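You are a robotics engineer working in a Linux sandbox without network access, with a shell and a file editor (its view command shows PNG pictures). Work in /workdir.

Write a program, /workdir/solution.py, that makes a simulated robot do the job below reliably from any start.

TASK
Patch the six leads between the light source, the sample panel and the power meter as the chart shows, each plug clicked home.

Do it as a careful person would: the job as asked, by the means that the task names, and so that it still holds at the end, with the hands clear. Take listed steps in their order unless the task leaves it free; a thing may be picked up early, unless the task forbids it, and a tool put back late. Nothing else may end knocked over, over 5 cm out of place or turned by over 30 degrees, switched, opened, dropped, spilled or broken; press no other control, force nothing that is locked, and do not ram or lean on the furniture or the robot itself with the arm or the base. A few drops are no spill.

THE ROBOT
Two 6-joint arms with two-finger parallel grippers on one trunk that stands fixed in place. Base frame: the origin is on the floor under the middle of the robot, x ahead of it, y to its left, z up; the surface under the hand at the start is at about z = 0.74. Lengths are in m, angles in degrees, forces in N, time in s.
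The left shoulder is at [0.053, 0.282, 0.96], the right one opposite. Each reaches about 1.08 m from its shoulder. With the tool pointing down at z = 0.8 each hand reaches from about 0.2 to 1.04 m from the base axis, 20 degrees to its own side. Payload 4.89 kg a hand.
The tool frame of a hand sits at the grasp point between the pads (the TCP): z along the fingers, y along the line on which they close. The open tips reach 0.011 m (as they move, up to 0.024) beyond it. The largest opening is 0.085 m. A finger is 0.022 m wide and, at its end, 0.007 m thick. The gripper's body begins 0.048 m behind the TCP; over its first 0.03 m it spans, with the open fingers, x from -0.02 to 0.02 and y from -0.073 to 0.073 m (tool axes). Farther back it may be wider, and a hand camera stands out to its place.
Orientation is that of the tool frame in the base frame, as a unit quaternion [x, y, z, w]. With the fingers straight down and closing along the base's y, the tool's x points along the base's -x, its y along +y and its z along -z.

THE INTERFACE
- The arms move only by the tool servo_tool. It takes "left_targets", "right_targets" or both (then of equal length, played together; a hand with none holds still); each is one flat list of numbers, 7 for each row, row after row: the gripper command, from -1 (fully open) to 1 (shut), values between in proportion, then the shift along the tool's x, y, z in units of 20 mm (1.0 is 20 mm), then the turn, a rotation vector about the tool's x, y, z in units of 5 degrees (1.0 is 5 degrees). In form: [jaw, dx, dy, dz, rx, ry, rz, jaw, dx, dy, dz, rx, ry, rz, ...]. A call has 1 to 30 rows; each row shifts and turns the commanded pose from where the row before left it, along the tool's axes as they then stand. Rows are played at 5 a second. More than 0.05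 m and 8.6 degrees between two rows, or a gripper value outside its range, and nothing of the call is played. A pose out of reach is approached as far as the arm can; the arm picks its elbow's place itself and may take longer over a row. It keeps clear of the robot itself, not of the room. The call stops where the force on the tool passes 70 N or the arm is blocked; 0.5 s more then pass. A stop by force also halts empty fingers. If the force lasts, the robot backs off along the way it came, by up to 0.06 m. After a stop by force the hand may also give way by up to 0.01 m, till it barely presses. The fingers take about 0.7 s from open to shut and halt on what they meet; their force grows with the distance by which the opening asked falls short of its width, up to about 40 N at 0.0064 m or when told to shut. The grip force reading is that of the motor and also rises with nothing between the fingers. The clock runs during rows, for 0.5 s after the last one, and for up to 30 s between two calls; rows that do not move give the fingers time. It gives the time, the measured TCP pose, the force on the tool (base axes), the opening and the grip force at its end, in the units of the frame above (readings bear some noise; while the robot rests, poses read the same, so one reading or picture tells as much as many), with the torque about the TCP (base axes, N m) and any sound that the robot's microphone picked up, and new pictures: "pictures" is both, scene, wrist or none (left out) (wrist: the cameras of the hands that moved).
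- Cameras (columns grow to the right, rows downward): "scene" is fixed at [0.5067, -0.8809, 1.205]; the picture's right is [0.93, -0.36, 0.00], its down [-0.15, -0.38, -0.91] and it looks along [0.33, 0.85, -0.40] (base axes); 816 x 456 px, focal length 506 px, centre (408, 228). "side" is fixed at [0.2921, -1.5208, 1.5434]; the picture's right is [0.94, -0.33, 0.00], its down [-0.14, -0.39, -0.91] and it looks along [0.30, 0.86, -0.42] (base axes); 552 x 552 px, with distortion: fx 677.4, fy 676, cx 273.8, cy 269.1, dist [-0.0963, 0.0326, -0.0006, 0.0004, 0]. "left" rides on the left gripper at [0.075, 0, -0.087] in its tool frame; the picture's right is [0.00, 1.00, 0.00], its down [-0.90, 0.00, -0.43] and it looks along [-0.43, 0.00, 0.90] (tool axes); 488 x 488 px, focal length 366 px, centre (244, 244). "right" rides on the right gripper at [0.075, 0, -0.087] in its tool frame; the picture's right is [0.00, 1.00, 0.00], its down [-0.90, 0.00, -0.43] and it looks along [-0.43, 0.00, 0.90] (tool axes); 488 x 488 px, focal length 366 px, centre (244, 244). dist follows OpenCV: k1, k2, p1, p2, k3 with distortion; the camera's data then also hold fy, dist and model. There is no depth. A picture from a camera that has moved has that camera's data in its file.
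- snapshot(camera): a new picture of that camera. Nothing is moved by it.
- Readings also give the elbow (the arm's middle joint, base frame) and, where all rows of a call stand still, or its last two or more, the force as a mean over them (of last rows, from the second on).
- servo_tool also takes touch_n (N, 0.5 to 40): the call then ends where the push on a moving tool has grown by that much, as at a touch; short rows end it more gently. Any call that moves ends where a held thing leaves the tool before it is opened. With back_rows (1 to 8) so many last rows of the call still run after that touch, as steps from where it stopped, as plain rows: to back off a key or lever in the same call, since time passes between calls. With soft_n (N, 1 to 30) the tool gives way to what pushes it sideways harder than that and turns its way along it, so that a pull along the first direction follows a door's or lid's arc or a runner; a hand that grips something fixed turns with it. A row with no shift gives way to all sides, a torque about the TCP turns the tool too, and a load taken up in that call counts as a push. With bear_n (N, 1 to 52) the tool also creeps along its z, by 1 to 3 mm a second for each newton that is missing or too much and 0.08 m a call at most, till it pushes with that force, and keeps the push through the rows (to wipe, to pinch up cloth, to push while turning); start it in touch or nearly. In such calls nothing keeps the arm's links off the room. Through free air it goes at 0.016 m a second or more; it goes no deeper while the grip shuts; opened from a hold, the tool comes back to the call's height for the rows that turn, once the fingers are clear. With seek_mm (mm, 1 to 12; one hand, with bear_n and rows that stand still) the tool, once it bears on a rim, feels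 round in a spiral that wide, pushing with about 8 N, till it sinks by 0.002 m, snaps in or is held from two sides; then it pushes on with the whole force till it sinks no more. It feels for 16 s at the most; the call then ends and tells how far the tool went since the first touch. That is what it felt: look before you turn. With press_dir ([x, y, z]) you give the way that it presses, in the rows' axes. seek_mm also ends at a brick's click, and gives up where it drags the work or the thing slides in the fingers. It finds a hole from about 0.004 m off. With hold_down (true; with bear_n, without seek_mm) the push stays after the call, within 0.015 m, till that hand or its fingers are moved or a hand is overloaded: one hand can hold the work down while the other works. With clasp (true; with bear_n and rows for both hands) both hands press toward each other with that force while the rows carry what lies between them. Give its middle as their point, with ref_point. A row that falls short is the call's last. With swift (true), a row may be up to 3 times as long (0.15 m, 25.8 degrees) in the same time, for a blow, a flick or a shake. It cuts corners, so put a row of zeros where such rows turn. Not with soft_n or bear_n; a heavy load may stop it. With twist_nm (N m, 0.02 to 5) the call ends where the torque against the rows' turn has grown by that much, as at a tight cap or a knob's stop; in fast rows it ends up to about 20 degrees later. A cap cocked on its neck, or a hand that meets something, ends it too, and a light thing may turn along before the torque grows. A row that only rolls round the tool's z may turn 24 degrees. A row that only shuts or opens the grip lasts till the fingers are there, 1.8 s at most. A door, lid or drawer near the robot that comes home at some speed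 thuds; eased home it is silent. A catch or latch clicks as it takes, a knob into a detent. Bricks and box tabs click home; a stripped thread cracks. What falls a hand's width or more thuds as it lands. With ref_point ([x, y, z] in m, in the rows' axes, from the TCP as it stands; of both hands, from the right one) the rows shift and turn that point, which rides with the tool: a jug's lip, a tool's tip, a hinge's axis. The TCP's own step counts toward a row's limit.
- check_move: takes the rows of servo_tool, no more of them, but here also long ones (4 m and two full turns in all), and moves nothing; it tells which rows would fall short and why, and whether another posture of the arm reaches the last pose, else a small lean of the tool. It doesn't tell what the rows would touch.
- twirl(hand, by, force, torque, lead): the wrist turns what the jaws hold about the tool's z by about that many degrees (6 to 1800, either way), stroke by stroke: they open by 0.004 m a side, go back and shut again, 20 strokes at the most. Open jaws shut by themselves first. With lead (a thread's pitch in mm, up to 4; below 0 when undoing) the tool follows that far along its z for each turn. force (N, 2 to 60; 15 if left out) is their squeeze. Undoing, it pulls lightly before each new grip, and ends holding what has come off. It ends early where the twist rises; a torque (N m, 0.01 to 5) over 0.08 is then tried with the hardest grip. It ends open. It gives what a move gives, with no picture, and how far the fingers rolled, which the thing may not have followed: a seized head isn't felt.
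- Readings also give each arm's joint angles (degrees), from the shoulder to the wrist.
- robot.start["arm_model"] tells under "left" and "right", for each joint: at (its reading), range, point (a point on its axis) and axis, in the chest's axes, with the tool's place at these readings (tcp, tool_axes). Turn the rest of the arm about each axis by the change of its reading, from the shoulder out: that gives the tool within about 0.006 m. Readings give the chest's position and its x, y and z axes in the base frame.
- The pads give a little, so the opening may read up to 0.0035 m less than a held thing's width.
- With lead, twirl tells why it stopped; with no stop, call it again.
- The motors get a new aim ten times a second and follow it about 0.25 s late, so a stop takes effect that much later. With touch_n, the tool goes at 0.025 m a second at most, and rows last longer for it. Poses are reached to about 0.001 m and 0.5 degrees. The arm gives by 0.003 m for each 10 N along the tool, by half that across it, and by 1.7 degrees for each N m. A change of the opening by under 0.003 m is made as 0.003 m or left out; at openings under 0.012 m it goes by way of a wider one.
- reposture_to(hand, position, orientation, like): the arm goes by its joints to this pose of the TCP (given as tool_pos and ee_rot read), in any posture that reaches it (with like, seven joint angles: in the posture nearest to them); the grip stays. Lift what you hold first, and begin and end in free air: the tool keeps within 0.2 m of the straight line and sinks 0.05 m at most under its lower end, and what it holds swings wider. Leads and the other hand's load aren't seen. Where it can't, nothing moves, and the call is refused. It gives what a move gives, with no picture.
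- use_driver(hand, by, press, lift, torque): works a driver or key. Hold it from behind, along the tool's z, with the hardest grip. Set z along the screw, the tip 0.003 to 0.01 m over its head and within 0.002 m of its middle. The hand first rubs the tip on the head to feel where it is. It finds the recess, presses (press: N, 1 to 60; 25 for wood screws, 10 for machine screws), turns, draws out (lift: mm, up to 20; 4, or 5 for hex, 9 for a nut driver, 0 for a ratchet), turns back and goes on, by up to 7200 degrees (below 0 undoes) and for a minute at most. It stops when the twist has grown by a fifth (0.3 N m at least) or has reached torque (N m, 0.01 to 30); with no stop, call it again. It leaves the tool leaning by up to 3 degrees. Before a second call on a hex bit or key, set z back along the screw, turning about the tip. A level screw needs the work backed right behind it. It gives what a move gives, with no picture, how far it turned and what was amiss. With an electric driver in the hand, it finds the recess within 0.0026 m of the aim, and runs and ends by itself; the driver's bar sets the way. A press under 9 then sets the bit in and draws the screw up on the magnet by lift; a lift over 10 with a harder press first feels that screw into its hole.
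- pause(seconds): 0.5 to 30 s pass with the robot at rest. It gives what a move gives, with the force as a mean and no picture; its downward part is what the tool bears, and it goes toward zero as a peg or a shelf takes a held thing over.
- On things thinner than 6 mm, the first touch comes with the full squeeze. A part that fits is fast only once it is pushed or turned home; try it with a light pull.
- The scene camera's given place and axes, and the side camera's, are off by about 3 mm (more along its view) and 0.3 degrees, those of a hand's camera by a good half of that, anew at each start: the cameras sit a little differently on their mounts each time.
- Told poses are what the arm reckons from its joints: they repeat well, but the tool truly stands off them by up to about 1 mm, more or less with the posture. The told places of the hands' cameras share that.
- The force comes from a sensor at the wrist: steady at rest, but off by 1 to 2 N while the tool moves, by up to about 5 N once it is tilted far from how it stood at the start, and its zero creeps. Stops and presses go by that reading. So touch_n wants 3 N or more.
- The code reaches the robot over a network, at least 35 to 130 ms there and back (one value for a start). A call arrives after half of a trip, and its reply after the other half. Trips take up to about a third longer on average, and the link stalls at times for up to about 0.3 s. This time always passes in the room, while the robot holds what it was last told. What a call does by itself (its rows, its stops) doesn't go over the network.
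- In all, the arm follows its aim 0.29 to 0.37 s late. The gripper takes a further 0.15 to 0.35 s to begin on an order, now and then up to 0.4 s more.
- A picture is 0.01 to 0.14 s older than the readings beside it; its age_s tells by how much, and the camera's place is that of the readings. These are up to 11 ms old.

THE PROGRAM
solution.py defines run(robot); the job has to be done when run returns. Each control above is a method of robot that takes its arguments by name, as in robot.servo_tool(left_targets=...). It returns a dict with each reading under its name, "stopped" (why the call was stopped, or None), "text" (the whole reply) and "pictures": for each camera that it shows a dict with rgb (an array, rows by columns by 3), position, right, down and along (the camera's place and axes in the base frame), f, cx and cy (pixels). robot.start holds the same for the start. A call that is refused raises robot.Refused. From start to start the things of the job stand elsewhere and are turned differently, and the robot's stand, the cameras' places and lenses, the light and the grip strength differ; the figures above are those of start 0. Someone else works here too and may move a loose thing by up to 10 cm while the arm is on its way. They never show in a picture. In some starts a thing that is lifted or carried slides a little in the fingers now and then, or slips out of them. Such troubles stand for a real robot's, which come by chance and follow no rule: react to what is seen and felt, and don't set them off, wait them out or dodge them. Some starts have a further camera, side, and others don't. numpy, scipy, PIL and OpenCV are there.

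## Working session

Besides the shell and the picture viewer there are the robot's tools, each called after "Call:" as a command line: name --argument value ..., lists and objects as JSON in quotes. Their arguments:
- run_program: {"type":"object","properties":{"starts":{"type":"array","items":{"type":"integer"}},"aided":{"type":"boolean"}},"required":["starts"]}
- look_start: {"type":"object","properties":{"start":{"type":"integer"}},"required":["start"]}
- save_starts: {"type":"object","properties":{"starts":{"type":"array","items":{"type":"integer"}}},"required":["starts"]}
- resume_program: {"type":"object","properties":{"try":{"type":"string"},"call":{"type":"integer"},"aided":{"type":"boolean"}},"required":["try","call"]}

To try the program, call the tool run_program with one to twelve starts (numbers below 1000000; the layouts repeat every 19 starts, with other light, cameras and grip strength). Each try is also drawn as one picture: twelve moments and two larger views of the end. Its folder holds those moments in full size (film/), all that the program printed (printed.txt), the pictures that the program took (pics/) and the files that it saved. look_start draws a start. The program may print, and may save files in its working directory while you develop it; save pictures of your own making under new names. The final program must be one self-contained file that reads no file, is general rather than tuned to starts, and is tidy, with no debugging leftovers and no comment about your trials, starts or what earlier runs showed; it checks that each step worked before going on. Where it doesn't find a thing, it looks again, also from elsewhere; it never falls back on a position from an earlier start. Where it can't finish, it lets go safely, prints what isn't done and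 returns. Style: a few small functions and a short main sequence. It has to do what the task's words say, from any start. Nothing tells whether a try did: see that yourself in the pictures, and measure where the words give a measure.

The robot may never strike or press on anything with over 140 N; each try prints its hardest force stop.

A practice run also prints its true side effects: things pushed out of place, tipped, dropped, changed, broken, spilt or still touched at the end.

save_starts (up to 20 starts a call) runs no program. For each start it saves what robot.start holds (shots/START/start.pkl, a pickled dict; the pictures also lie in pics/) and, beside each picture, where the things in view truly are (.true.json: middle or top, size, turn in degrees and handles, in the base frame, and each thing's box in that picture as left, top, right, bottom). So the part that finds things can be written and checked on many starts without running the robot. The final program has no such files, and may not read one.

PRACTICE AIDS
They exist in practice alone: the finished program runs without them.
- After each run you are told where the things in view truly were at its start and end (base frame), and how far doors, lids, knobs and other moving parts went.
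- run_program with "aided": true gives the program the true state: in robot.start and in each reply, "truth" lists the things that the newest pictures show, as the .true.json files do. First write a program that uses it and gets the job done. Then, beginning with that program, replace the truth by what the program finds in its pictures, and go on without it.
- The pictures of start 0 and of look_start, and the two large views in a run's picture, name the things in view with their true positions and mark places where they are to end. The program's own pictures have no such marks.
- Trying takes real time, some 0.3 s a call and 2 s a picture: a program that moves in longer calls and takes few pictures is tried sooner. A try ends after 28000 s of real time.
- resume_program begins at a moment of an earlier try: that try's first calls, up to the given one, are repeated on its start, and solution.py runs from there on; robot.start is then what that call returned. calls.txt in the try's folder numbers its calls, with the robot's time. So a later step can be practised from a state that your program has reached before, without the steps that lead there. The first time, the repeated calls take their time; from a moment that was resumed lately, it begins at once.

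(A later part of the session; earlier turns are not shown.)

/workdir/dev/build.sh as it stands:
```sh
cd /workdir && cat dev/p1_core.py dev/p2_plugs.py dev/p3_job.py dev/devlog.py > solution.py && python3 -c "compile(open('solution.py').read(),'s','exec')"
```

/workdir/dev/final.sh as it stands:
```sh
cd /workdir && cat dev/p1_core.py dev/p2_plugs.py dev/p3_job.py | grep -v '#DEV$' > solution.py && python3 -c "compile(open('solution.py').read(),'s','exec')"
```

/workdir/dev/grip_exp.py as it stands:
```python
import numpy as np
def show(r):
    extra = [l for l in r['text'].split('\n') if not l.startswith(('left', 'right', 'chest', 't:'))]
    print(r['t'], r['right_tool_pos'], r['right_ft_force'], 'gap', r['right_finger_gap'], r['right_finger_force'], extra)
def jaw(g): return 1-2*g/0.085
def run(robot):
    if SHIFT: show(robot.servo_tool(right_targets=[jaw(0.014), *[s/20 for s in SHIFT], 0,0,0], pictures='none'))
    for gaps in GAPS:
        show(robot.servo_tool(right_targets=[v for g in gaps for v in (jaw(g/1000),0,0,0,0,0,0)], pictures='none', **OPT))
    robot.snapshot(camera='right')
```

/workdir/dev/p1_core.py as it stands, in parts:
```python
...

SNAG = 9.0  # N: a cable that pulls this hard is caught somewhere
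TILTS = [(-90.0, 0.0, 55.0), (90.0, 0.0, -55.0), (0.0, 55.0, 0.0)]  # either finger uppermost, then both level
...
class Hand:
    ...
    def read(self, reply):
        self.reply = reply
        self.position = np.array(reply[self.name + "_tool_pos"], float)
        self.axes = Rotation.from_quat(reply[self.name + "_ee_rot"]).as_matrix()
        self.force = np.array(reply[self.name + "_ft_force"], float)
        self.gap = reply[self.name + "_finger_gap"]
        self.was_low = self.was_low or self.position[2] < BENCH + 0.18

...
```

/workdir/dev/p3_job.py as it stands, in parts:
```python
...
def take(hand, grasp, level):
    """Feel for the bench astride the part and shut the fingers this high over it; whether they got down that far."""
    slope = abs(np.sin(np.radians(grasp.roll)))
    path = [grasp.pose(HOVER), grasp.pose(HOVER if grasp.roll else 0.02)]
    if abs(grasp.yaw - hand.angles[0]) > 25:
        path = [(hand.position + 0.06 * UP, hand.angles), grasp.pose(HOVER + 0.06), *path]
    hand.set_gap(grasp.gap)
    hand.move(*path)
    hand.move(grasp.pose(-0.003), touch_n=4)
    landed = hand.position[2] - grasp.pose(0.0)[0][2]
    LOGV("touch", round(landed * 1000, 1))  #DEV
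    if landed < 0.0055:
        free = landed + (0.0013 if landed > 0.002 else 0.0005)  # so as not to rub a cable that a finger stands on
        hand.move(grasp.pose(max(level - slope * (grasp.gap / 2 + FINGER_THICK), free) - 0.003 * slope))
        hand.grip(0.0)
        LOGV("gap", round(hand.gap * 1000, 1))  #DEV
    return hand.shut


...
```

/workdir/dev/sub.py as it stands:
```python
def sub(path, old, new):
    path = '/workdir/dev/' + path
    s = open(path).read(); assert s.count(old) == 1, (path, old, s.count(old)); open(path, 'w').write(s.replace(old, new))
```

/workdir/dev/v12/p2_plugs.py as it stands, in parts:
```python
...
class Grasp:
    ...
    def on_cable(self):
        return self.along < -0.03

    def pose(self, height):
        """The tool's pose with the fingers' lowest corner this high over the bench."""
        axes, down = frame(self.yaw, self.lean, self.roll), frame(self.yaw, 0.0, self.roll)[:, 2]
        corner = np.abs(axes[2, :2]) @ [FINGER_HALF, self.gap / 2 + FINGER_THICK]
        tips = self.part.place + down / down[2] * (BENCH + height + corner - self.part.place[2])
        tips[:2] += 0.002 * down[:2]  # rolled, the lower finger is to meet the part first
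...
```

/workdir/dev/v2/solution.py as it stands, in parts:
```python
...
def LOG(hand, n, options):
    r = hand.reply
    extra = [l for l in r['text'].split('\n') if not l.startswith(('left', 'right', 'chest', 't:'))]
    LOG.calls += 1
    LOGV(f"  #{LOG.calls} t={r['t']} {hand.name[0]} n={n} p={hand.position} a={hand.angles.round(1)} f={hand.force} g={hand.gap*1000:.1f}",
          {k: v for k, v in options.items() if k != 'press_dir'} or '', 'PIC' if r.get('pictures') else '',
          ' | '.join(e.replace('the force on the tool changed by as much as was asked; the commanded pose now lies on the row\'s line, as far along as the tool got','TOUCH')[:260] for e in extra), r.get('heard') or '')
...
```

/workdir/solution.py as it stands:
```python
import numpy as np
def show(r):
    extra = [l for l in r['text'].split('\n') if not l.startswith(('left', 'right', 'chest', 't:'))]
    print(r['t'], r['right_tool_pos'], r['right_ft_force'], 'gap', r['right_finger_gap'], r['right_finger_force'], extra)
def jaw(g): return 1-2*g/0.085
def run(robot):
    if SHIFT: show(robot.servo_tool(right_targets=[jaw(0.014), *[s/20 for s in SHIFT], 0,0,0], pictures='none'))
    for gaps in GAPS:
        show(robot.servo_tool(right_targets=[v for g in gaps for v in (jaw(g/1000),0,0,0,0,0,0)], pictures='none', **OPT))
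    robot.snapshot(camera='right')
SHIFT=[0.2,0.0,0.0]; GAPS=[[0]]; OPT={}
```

Call:
resume_program --try "043_start369" --call 236

```text
start 369: the program ran to its end; ended at 703 s after 3 calls; force stops 0; side effects: wl purple a is still touched; wl yellow lead is still touched; picture: runs/052_start369/film.png
truly, at the start (base frame, m): yellow test lead middle [0.565, 0.04, 0.662]; yellow test plug middle [0.627, -0.098, 0.745], turned -160.0 degrees; yellow test plug middle [0.627, -0.022, 0.746], turned -137.0 degrees; orange test lead middle [0.794, -0.344, 0.742]; orange test plug middle [0.763, -0.158, 0.745], turned 20.0 degrees; orange test plug middle [0.815, -0.208, 0.745], turned 20.0 degrees; purple test lead middle [0.717, 0.11, 0.742]; purple test plug middle [0.795, -0.072, 0.745], turned -153.0 degrees; purple test plug middle [0.794, 0.001, 0.745], turned -153.0 degrees; green test lead middle [0.697, -0.392, 0.742]; green test plug middle [0.71, -0.197, 0.745], turned -25.0 degrees; green test plug middle [0.711, -0.269, 0.745], turned -25.0 degrees; red test lead middle [0.65, 0.191, 0.742]; red test plug middle [0.735, 0.01, 0.745], turned -151.0 degrees; red test plug middle [0.731, 0.083, 0.745], turned -151.0 degrees; blue test lead middle [0.648, -0.43, 0.742]
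truly, at the end (base frame, m): yellow test lead middle [0.722, 0.024, 0.76]; yellow test plug middle [0.835, -0.079, 0.786], turned -88.0 degrees; yellow test plug middle [0.836, 0.205, 0.786], turned -90.0 degrees; orange test lead middle [0.756, -0.043, 0.75]; orange test plug middle [0.729, -0.153, 0.745], turned 12.0 degrees; orange test plug middle [0.835, 0.161, 0.786], turned -90.0 degrees; purple test lead middle [0.701, 0.103, 0.746]; purple test plug middle [0.706, -0.111, 0.747], turned -180.0 degrees; purple test plug middle [0.836, 0.117, 0.786], turned -90.0 degrees; green test lead middle [0.697, -0.392, 0.742]; green test plug middle [0.71, -0.197, 0.745], turned -25.0 degrees; green test plug middle [0.711, -0.269, 0.745], turned -25.0 degrees; red test lead middle [0.804, 0.165, 0.771]; red test plug middle [0.707, 0.132, 0.745], turned 176.0 degrees; red test plug middle [0.765, 0.267, 0.752], turned 145.0 degrees; blue test lead middle [0.648, -0.43, 0.742]
701.7 [0.7065, -0.0776, 0.7675] [-0.5, -0.5, 1.0] gap 0.0139 0.1 []
703.2 [0.7068, -0.0773, 0.7695] [0.0, -0.1, 4.6] gap 0.0016 34.6 []
```

```bash
cd /workdir; cat > dev/t33.py <<'EOF'
import re,glob,sys,collections
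rows=[]
for f in sorted(glob.glob(f'/workdir/runs/{sys.argv[1]}*/log.txt')):
    L=open(f).read().split('\n'); kind=None; t=None
    for l in L:
        if l.startswith('JOB'):
            p=l.split(); kind='fish' if 'fish' in l else float(p[-2])
        if l.startswith('grasp'): kind=float(l.split()[1])
        if l.startswith('touch') and kind is not None: t=float(l.split()[1]); rows.append([f.split('/')[3],kind,t,None])
        if l.startswith('gap') and rows: rows[-1][3]=float(l.split()[1])
c=collections.defaultdict(list)
for r,k,t,g in rows:
    k='fish' if k=='fish' else 'housing' if k==0 else 'boot' if k==-0.024 else 'nose' if k>0 else 'cable'
    c[k].append((t,g))
print(len({r[0] for r in rows}),'runs')
for k,v in c.items():
    print(k,len(v),'landed>2:',sum(t>2 for t,g in v),'>5.5',sum(t>5.5 for t,g in v))
f=lambda v:' '.join(f'{t}/{g}' for t,g in sorted(v,key=lambda x:x[0]))
for k in ('boot','nose','cable'): print(k,f(c[k]))
print('housing>2',f([x for x in c['housing'] if x[0]>2]))
EOF
python3 dev/t33.py '0[23]'; ls runs/02[2-4]_start*/log.txt | wc -l
```

```text
45 runs
fish 34 landed>2: 12 >5.5 0
housing 566 landed>2: 108 >5.5 12
boot 158 landed>2: 41 >5.5 11
nose 61 landed>2: 16 >5.5 3
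cable 16 landed>2: 7 >5.5 1
boot -1.3/8.0 -1.2/8.0 -0.9/8.5 -0.8/8.2 -0.7/7.9 -0.7/8.2 -0.7/8.0 -0.6/8.4 -0.5/8.1 -0.5/7.9 -0.4/8.0 -0.4/7.9 -0.4/7.9 -0.4/8.5 -0.4/8.5 -0.3/8.1 -0.3/8.4 -0.3/8.0 -0.2/8.4 -0.2/7.9 -0.1/8.3 -0.1/8.0 -0.1/7.9 -0.1/8.5 -0.1/7.9 -0.1/8.0 -0.0/8.0 0.0/8.4 -0.0/7.9 -0.0/7.9 0.0/8.1 -0.0/8.4 0.1/8.0 0.1/8.1 0.1/8.5 0.1/8.0 0.1/8.0 0.1/8.0 0.1/8.1 0.1/8.0 0.1/8.0 0.2/8.0 0.2/8.3 0.2/8.4 0.3/8.4 0.3/8.1 0.3/8.4 0.3/8.0 0.4/8.4 0.4/8.4 0.4/7.9 0.4/8.4 0.4/8.5 0.4/8.5 0.4/8.5 0.4/8.5 0.4/8.4 0.4/8.4 0.4/7.9 0.5/8.4 0.5/8.4 0.5/8.4 0.5/8.5 0.5/8.0 0.5/8.5 0.5/8.0 0.5/8.4 0.6/8.4 0.6/8.5 0.6/8.5 0.6/7.9 0.6/7.9 0.6/8.4 0.7/8.4 0.7/8.5 0.7/8.5 0.7/8.5 0.7/8.4 0.7/8.4 0.7/8.4 0.8/7.9 0.8/7.6 0.8/7.9 0.9/8.3 0.9/8.0 1.0/8.3 1.0/8.5 1.1/8.4 1.1/8.4 1.1/8.4 1.1/8.4 1.1/8.4 1.1/8.4 1.1/8.4 1.1/8.5 1.1/8.4 1.2/8.4 1.2/8.4 1.2/8.4 1.3/8.4 1.3/8.4 1.3/8.4 1.3/8.4 1.3/8.4 1.3/8.4 1.3/8.4 1.3/8.4 1.3/8.5 1.4/8.3 1.4/8.4 1.4/8.4 1.5/8.4 1.5/8.5 1.7/8.0 1.7/8.5 1.7/8.4 1.9/8.3 2.5/5.9 2.6/7.5 2.6/8.5 2.7/2.0 2.8/8.1 2.8/7.5 2.8/2.0 2.9/8.1 3.3/8.4 3.3/8.4 3.3/8.5 3.3/8.4 3.3/8.4 3.4/8.0 3.4/0.0 3.4/8.4 3.7/8.4 3.7/8.5 3.8/0.8 3.8/8.0 3.9/0.0 3.9/1.5 4.1/8.5 4.2/7.2 4.6/1.3 4.7/0.0 4.8/7.6 5.1/1.6 5.1/0.0 5.3/0.0 5.6/None 5.9/None 5.9/None 6.2/None 6.3/None 7.3/None 7.5/None 8.0/None 8.5/None 11.2/None 12.8/None
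nose -0.7/12.1 -0.7/11.5 -0.5/12.1 -0.4/12.2 -0.1/11.6 0.0/12.1 0.1/11.6 0.1/11.5 0.1/13.5 0.2/12.4 0.2/11.5 0.2/13.5 0.3/11.5 0.3/13.5 0.3/12.0 0.4/11.5 0.4/11.6 0.4/11.5 0.4/11.5 0.4/11.5 0.4/11.5 0.4/11.5 0.4/11.7 0.4/7.6 0.4/11.6 0.5/13.5 0.5/13.5 0.5/11.6 0.5/11.6 0.6/11.6 0.6/11.5 0.6/11.6 0.7/11.6 0.7/11.5 0.8/14.5 0.8/11.5 0.9/11.5 1.1/12.1 1.1/13.6 1.2/11.6 1.2/11.6 1.2/11.5 1.3/11.6 1.3/None 1.4/11.8 2.5/11.5 3.1/11.6 3.1/11.5 3.1/None 3.2/11.6 3.2/11.5 3.3/11.2 3.3/11.6 3.3/11.5 3.5/11.6 4.1/11.6 5.3/11.5 5.3/11.5 5.7/None 7.0/None 9.3/None
cable -0.3/4.3 0.2/3.2 0.5/0.7 0.7/2.5 0.8/1.5 1.0/2.0 1.2/5.2 1.2/1.6 1.9/3.2 2.9/0.0 2.9/1.5 3.5/1.9 3.8/2.0 4.5/0.0 4.7/1.6 5.8/None
housing>2 2.1/14.4 2.1/14.4 2.1/14.4 2.1/14.4 2.1/14.4 2.1/14.4 2.2/14.4 2.2/14.4 2.2/14.5 2.2/14.4 2.2/14.4 2.2/14.5 2.2/14.3 2.2/14.4 2.3/14.5 2.3/14.3 2.3/14.3 2.3/14.4 2.3/14.4 2.3/14.4 2.3/14.4 2.3/14.4 2.3/14.4 2.4/14.4 2.4/14.4 2.4/14.4 2.4/14.4 2.4/14.4 2.4/14.4 2.4/14.4 2.5/14.4 2.5/14.5 2.5/14.4 2.5/14.4 2.6/14.5 2.6/14.4 2.6/14.4 2.6/14.4 2.6/14.5 2.7/14.5 2.7/14.4 2.7/14.8 2.7/14.4 2.7/14.4 2.7/14.4 2.7/14.4 2.7/14.4 2.7/14.3 2.7/14.8 2.7/14.4 2.7/14.5 2.8/14.3 2.8/14.4 2.8/14.4 2.8/14.4 2.8/14.5 2.8/14.5 2.8/14.4 2.9/14.5 2.9/14.5 2.9/14.5 2.9/14.4 2.9/14.4 3.0/14.5 3.0/14.5 3.0/14.4 3.0/14.4 3.0/14.4 3.0/14.4 3.1/14.4 3.1/14.4 3.1/14.4 3.2/14.5 3.2/14.5 3.2/14.4 3.3/14.3 3.3/14.4 3.3/14.4 3.4/14.4 3.4/14.3 3.4/14.8 3.5/14.4 3.5/14.4 3.6/14.4 3.7/14.4 3.8/14.4 3.9/14.4 3.9/14.4 4.0/14.3 4.1/14.5 4.4/14.4 4.7/10.8 4.7/14.4 5.2/14.4 5.4/0.0 5.4/14.3 5.7/None 5.8/None 6.3/None 6.4/None 6.7/None 7.7/None 8.5/None 8.8/None 8.8/None 9.6/None 9.6/None 13.1/None
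24
```

```bash
cd /workdir; (cat dev/grip_exp.py; echo "
def run(robot): show(robot.start); robot.snapshot(camera='right')") > solution.py
```

```text
(no output)
```

Call:
resume_program --try "043_start369" --call 235

```text
start 369: the program ran to its end; ended at 700 s after 1 calls; force stops 0; side effects: wl yellow lead is still touched; picture: runs/053_start369/film.png
truly, at the start (base frame, m): yellow test lead middle [0.565, 0.04, 0.662]; yellow test plug middle [0.627, -0.098, 0.745], turned -160.0 degrees; yellow test plug middle [0.627, -0.022, 0.746], turned -137.0 degrees; orange test lead middle [0.794, -0.344, 0.742]; orange test plug middle [0.763, -0.158, 0.745], turned 20.0 degrees; orange test plug middle [0.815, -0.208, 0.745], turned 20.0 degrees; purple test lead middle [0.717, 0.11, 0.742]; purple test plug middle [0.795, -0.072, 0.745], turned -153.0 degrees; purple test plug middle [0.794, 0.001, 0.745], turned -153.0 degrees; green test lead middle [0.697, -0.392, 0.742]; green test plug middle [0.71, -0.197, 0.745], turned -25.0 degrees; green test plug middle [0.711, -0.269, 0.745], turned -25.0 degrees; red test lead middle [0.65, 0.191, 0.742]; red test plug middle [0.735, 0.01, 0.745], turned -151.0 degrees; red test plug middle [0.731, 0.083, 0.745], turned -151.0 degrees; blue test lead middle [0.648, -0.43, 0.742]
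truly, at the end (base frame, m): yellow test lead middle [0.722, 0.024, 0.76]; yellow test plug middle [0.835, -0.079, 0.786], turned -88.0 degrees; yellow test plug middle [0.836, 0.205, 0.786], turned -90.0 degrees; orange test lead middle [0.754, -0.042, 0.75]; orange test plug middle [0.729, -0.153, 0.745], turned 11.0 degrees; orange test plug middle [0.835, 0.161, 0.786], turned -90.0 degrees; purple test lead middle [0.702, 0.11, 0.747]; purple test plug middle [0.703, -0.101, 0.745], turned 175.0 degrees; purple test plug middle [0.836, 0.117, 0.786], turned -90.0 degrees; green test lead middle [0.697, -0.392, 0.742]; green test plug middle [0.71, -0.197, 0.745], turned -25.0 degrees; green test plug middle [0.711, -0.269, 0.745], turned -25.0 degrees; red test lead middle [0.804, 0.165, 0.771]; red test plug middle [0.707, 0.132, 0.745], turned 176.0 degrees; red test plug middle [0.765, 0.267, 0.752], turned 145.0 degrees; blue test lead middle [0.648, -0.43, 0.742]
699.9 [0.7064, -0.0777, 0.7664] [-0.4, -0.9, 2.9] gap 0.0139 0.1 ["stopped in row 1 (right hand): the force on the tool changed by as much as was asked; the commanded pose now lies on the row's line, as far along as the tool got"]
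```

```bash
cd /workdir/dev; python3 - <<'EOF'
from sub import sub
sub('p3_job.py', '''    """Feel for the bench astride the part and shut the fingers this high over it; whether they got down that far."""
''', '''    """Feel for the bench astride the part and shut the fingers this high over it; whether they got down that far.

    They stay open at a boot if one of them stands on a cable: gripped that high, its round taper shoots out.
    """
''')
sub('p3_job.py', '''    if landed < 0.0055:
        free = landed + (0.0013 if landed > 0.002 else 0.0005)''', '''    if landed < (BARE if grasp.on_boot else 0.005):
        free = landed + (0.0013 if landed > BARE else 0.0005)''')
sub('p2_plugs.py', '''        return self.along < -0.03

''', '''        return self.along < -0.03

    @property
    def on_boot(self):
        return self.along < 0.0 and not self.on_cable

''')
sub('p1_core.py', '''SNAG = 9.0 ''', '''BARE = 0.002  # fingers that touch down lower than this stand on the bench, not on a cable
SNAG = 9.0 ''')
EOF
cd ..; sh dev/build.sh; diff dev/v12/p3_job.py dev/p3_job.py; python3 dev/ends.py 043 dev/a.png 0 6; python3 dev/ends.py 043 dev/b.png 6 12; python3 dev/t30.py
```

```text
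198c198,201
<     """Feel for the bench astride the part and shut the fingers this high over it; whether they got down that far."""
---
>     """Feel for the bench astride the part and shut the fingers this high over it; whether they got down that far.
> 
>     They stay open at a boot if one of them stands on a cable: gripped that high, its round taper shoots out.
>     """
208,209c211,212
<     if landed < 0.0055:
<         free = landed + (0.0013 if landed > 0.002 else 0.0005)  # so as not to rub a cable that a finger stands on
---
>     if landed < (BARE if grasp.on_boot else 0.005):
>         free = landed + (0.0013 if landed > BARE else 0.0005)  # so as not to rub a cable that a finger stands on
042_start342 -0.27 -0.12  0.47  0.02  0.52  0.14  0.38  0.78  0.60  0.34 -0.13 -0.12
042_start343  0.29 -0.22  0.72  0.24  0.11 -0.02 -0.51  0.04 -0.26 -0.30 -0.07 -1.20
042_start344  0.20  0.22  0.34 -0.18  0.22 -0.67 -0.43 -0.45  0.36  0.10 -0.17 -0.55
042_start345 -0.38 -0.35 -0.01 -7.01 -0.19  0.50  0.01  0.26 -0.17  0.21  0.39  0.35
042_start346  0.16 -0.07 -0.13 -0.03 -0.20 -0.43  0.08  0.46  0.49  0.59  0.58  0.37
042_start347 -0.09  0.07  0.49 -0.18 -0.03  0.16 -0.02  0.18  0.17  0.39 -0.01  0.19
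042_start348 -0.58 -0.22  0.37  0.02  0.32 -0.25  0.03  0.35  0.38  0.31  0.19 -0.16
042_start349 -0.17 -0.15  0.17  0.14  0.42  0.53 -0.13 -0.18 -0.11  0.41  0.44  0.67
042_start350 -0.47 -0.24 -0.28 -0.76 -0.37 -0.49  0.59  0.70  0.45  0.02  0.18  0.24
042_start351 -0.35  0.29  0.12 -0.13 -0.01 -0.25 -0.19  0.00  0.16  0.23  0.22 -0.46
042_start352 -0.38 -0.41  0.30  0.42 -0.04 -0.40  0.13  0.06  0.01  0.48  0.34  0.36
042_start353 -0.29 -0.12 -0.19  0.14  0.29  0.42  0.26  0.24  0.05  0.72  0.80 -0.01
043_start354  0.11 -0.04  0.03 -0.70 -0.29  0.05 -0.11 -0.22 -0.17  0.16  0.19 -0.17
043_start355 -0.15 -0.07  0.01 -0.30 -0.51 -0.52  0.00  0.07 -0.33  0.01 -0.10 -0.13
043_start356 -0.12  0.27  0.05 -0.38 -0.16 -0.31  0.07 -0.21 -0.04  0.28  0.05 -0.12
043_start357 -0.35 -0.38 -0.26 -0.35  0.14  0.12  0.01  0.17  0.50  0.16 -0.25 -0.20
043_start358  0.16  0.18  0.19 -0.26 -0.07 -0.01 -0.20 -0.19  0.02  0.01 -0.16 -0.03
043_start359  0.10 -0.30  0.28 -0.71 -0.18 -0.46 -0.30 -0.33 -0.25  0.32  0.34 -0.50
043_start360 -0.13 -0.23  0.03 -0.10 -0.11  0.28 -0.41 -0.44 -0.43 -0.41  0.04 -0.37
043_start361  0.22  0.43  0.57 -0.06  0.08  0.04 -0.11  0.52  0.34  0.63  0.15  0.05
043_start364 -0.35 -0.08  0.12 -0.21 -0.33 -0.29 -0.12  0.20 -0.02  0.48  0.03 -0.13
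043_start365 -0.70 -0.65 -0.23 -0.59 -0.40 -0.97  0.13  0.15 -0.07  0.12  0.37 -0.15
043_start369 -0.36 -0.25 -0.49 -0.40 -0.39  0.25 -0.39  0.19 -0.20 -0.25 -0.34 -0.39
043_start372 -0.27 -0.11  0.18  0.14 -0.21 -0.40 -0.25  0.28  0.32  0.05 -0.18  0.11
median       -0.22 -0.12  0.12 -0.18 -0.09 -0.13 -0.06  0.16  0.02  0.22  0.10 -0.12
std           0.26  0.25  0.29  1.40  0.27  0.38  0.25  0.32  0.29  0.28  0.28  0.38
```

View /workdir/dev/a.png

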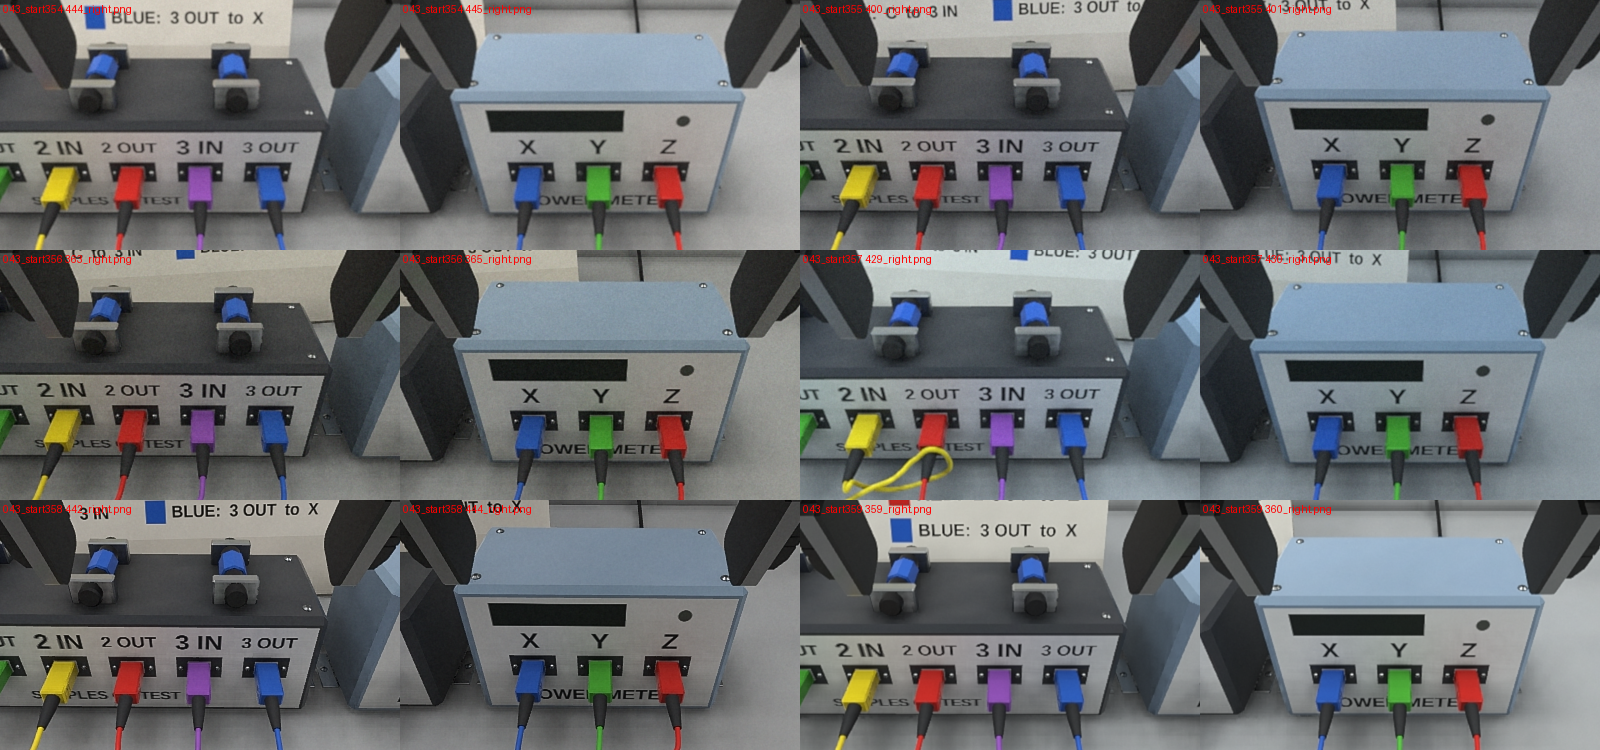

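View /workdir/dev/b.png

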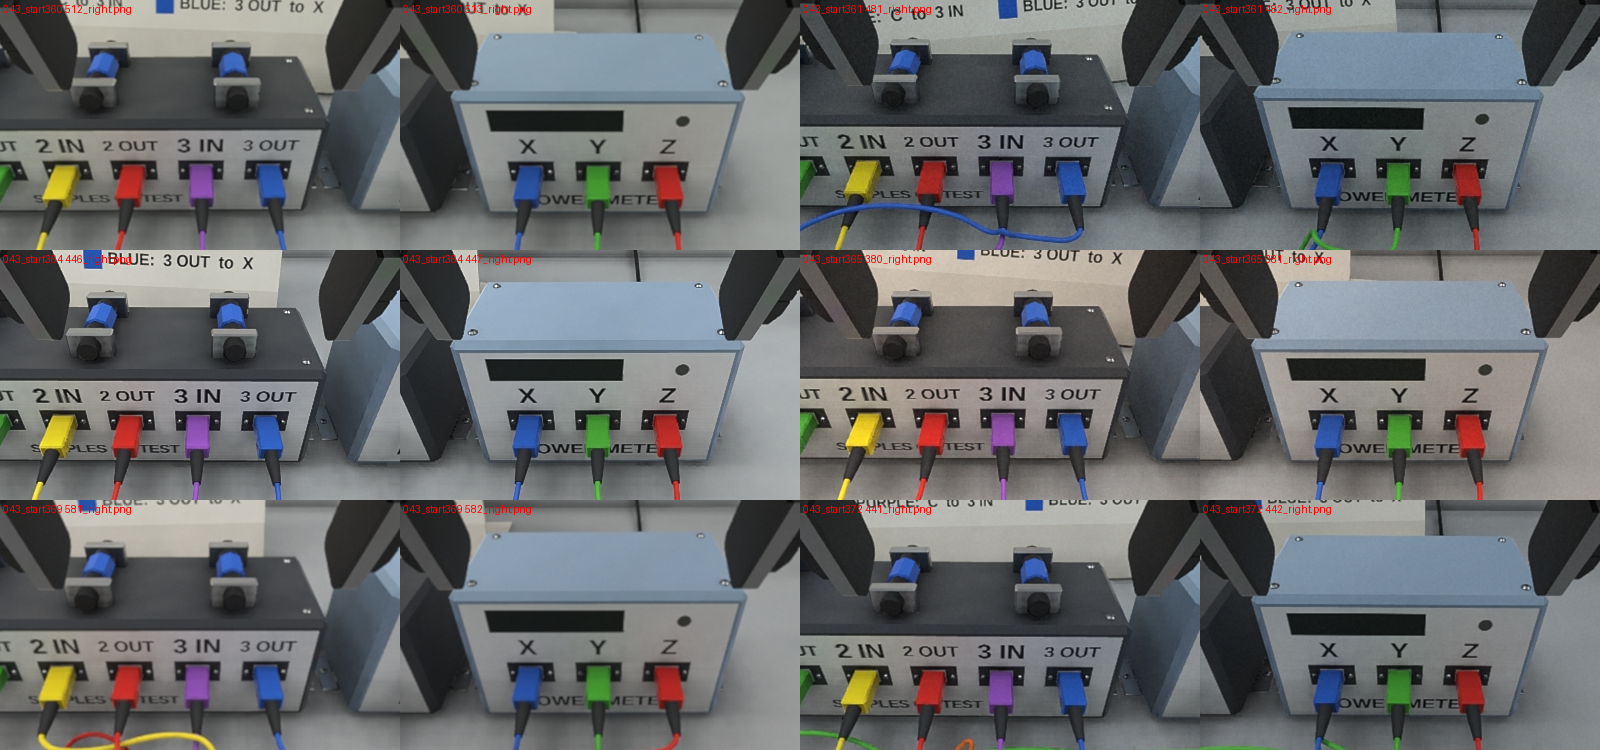

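```bash
cd /workdir; sh dev/final.sh; mkdir -p dev/v13; cp dev/p?_*.py solution.py dev/v13/; md5sum solution.py; grep -c "LOG\|#DEV" solution.py; awk 'length>125' solution.py | wc -l
```

```text
dd895aa8d30095076e2fb3625ecbec7d  solution.py
0
0
```

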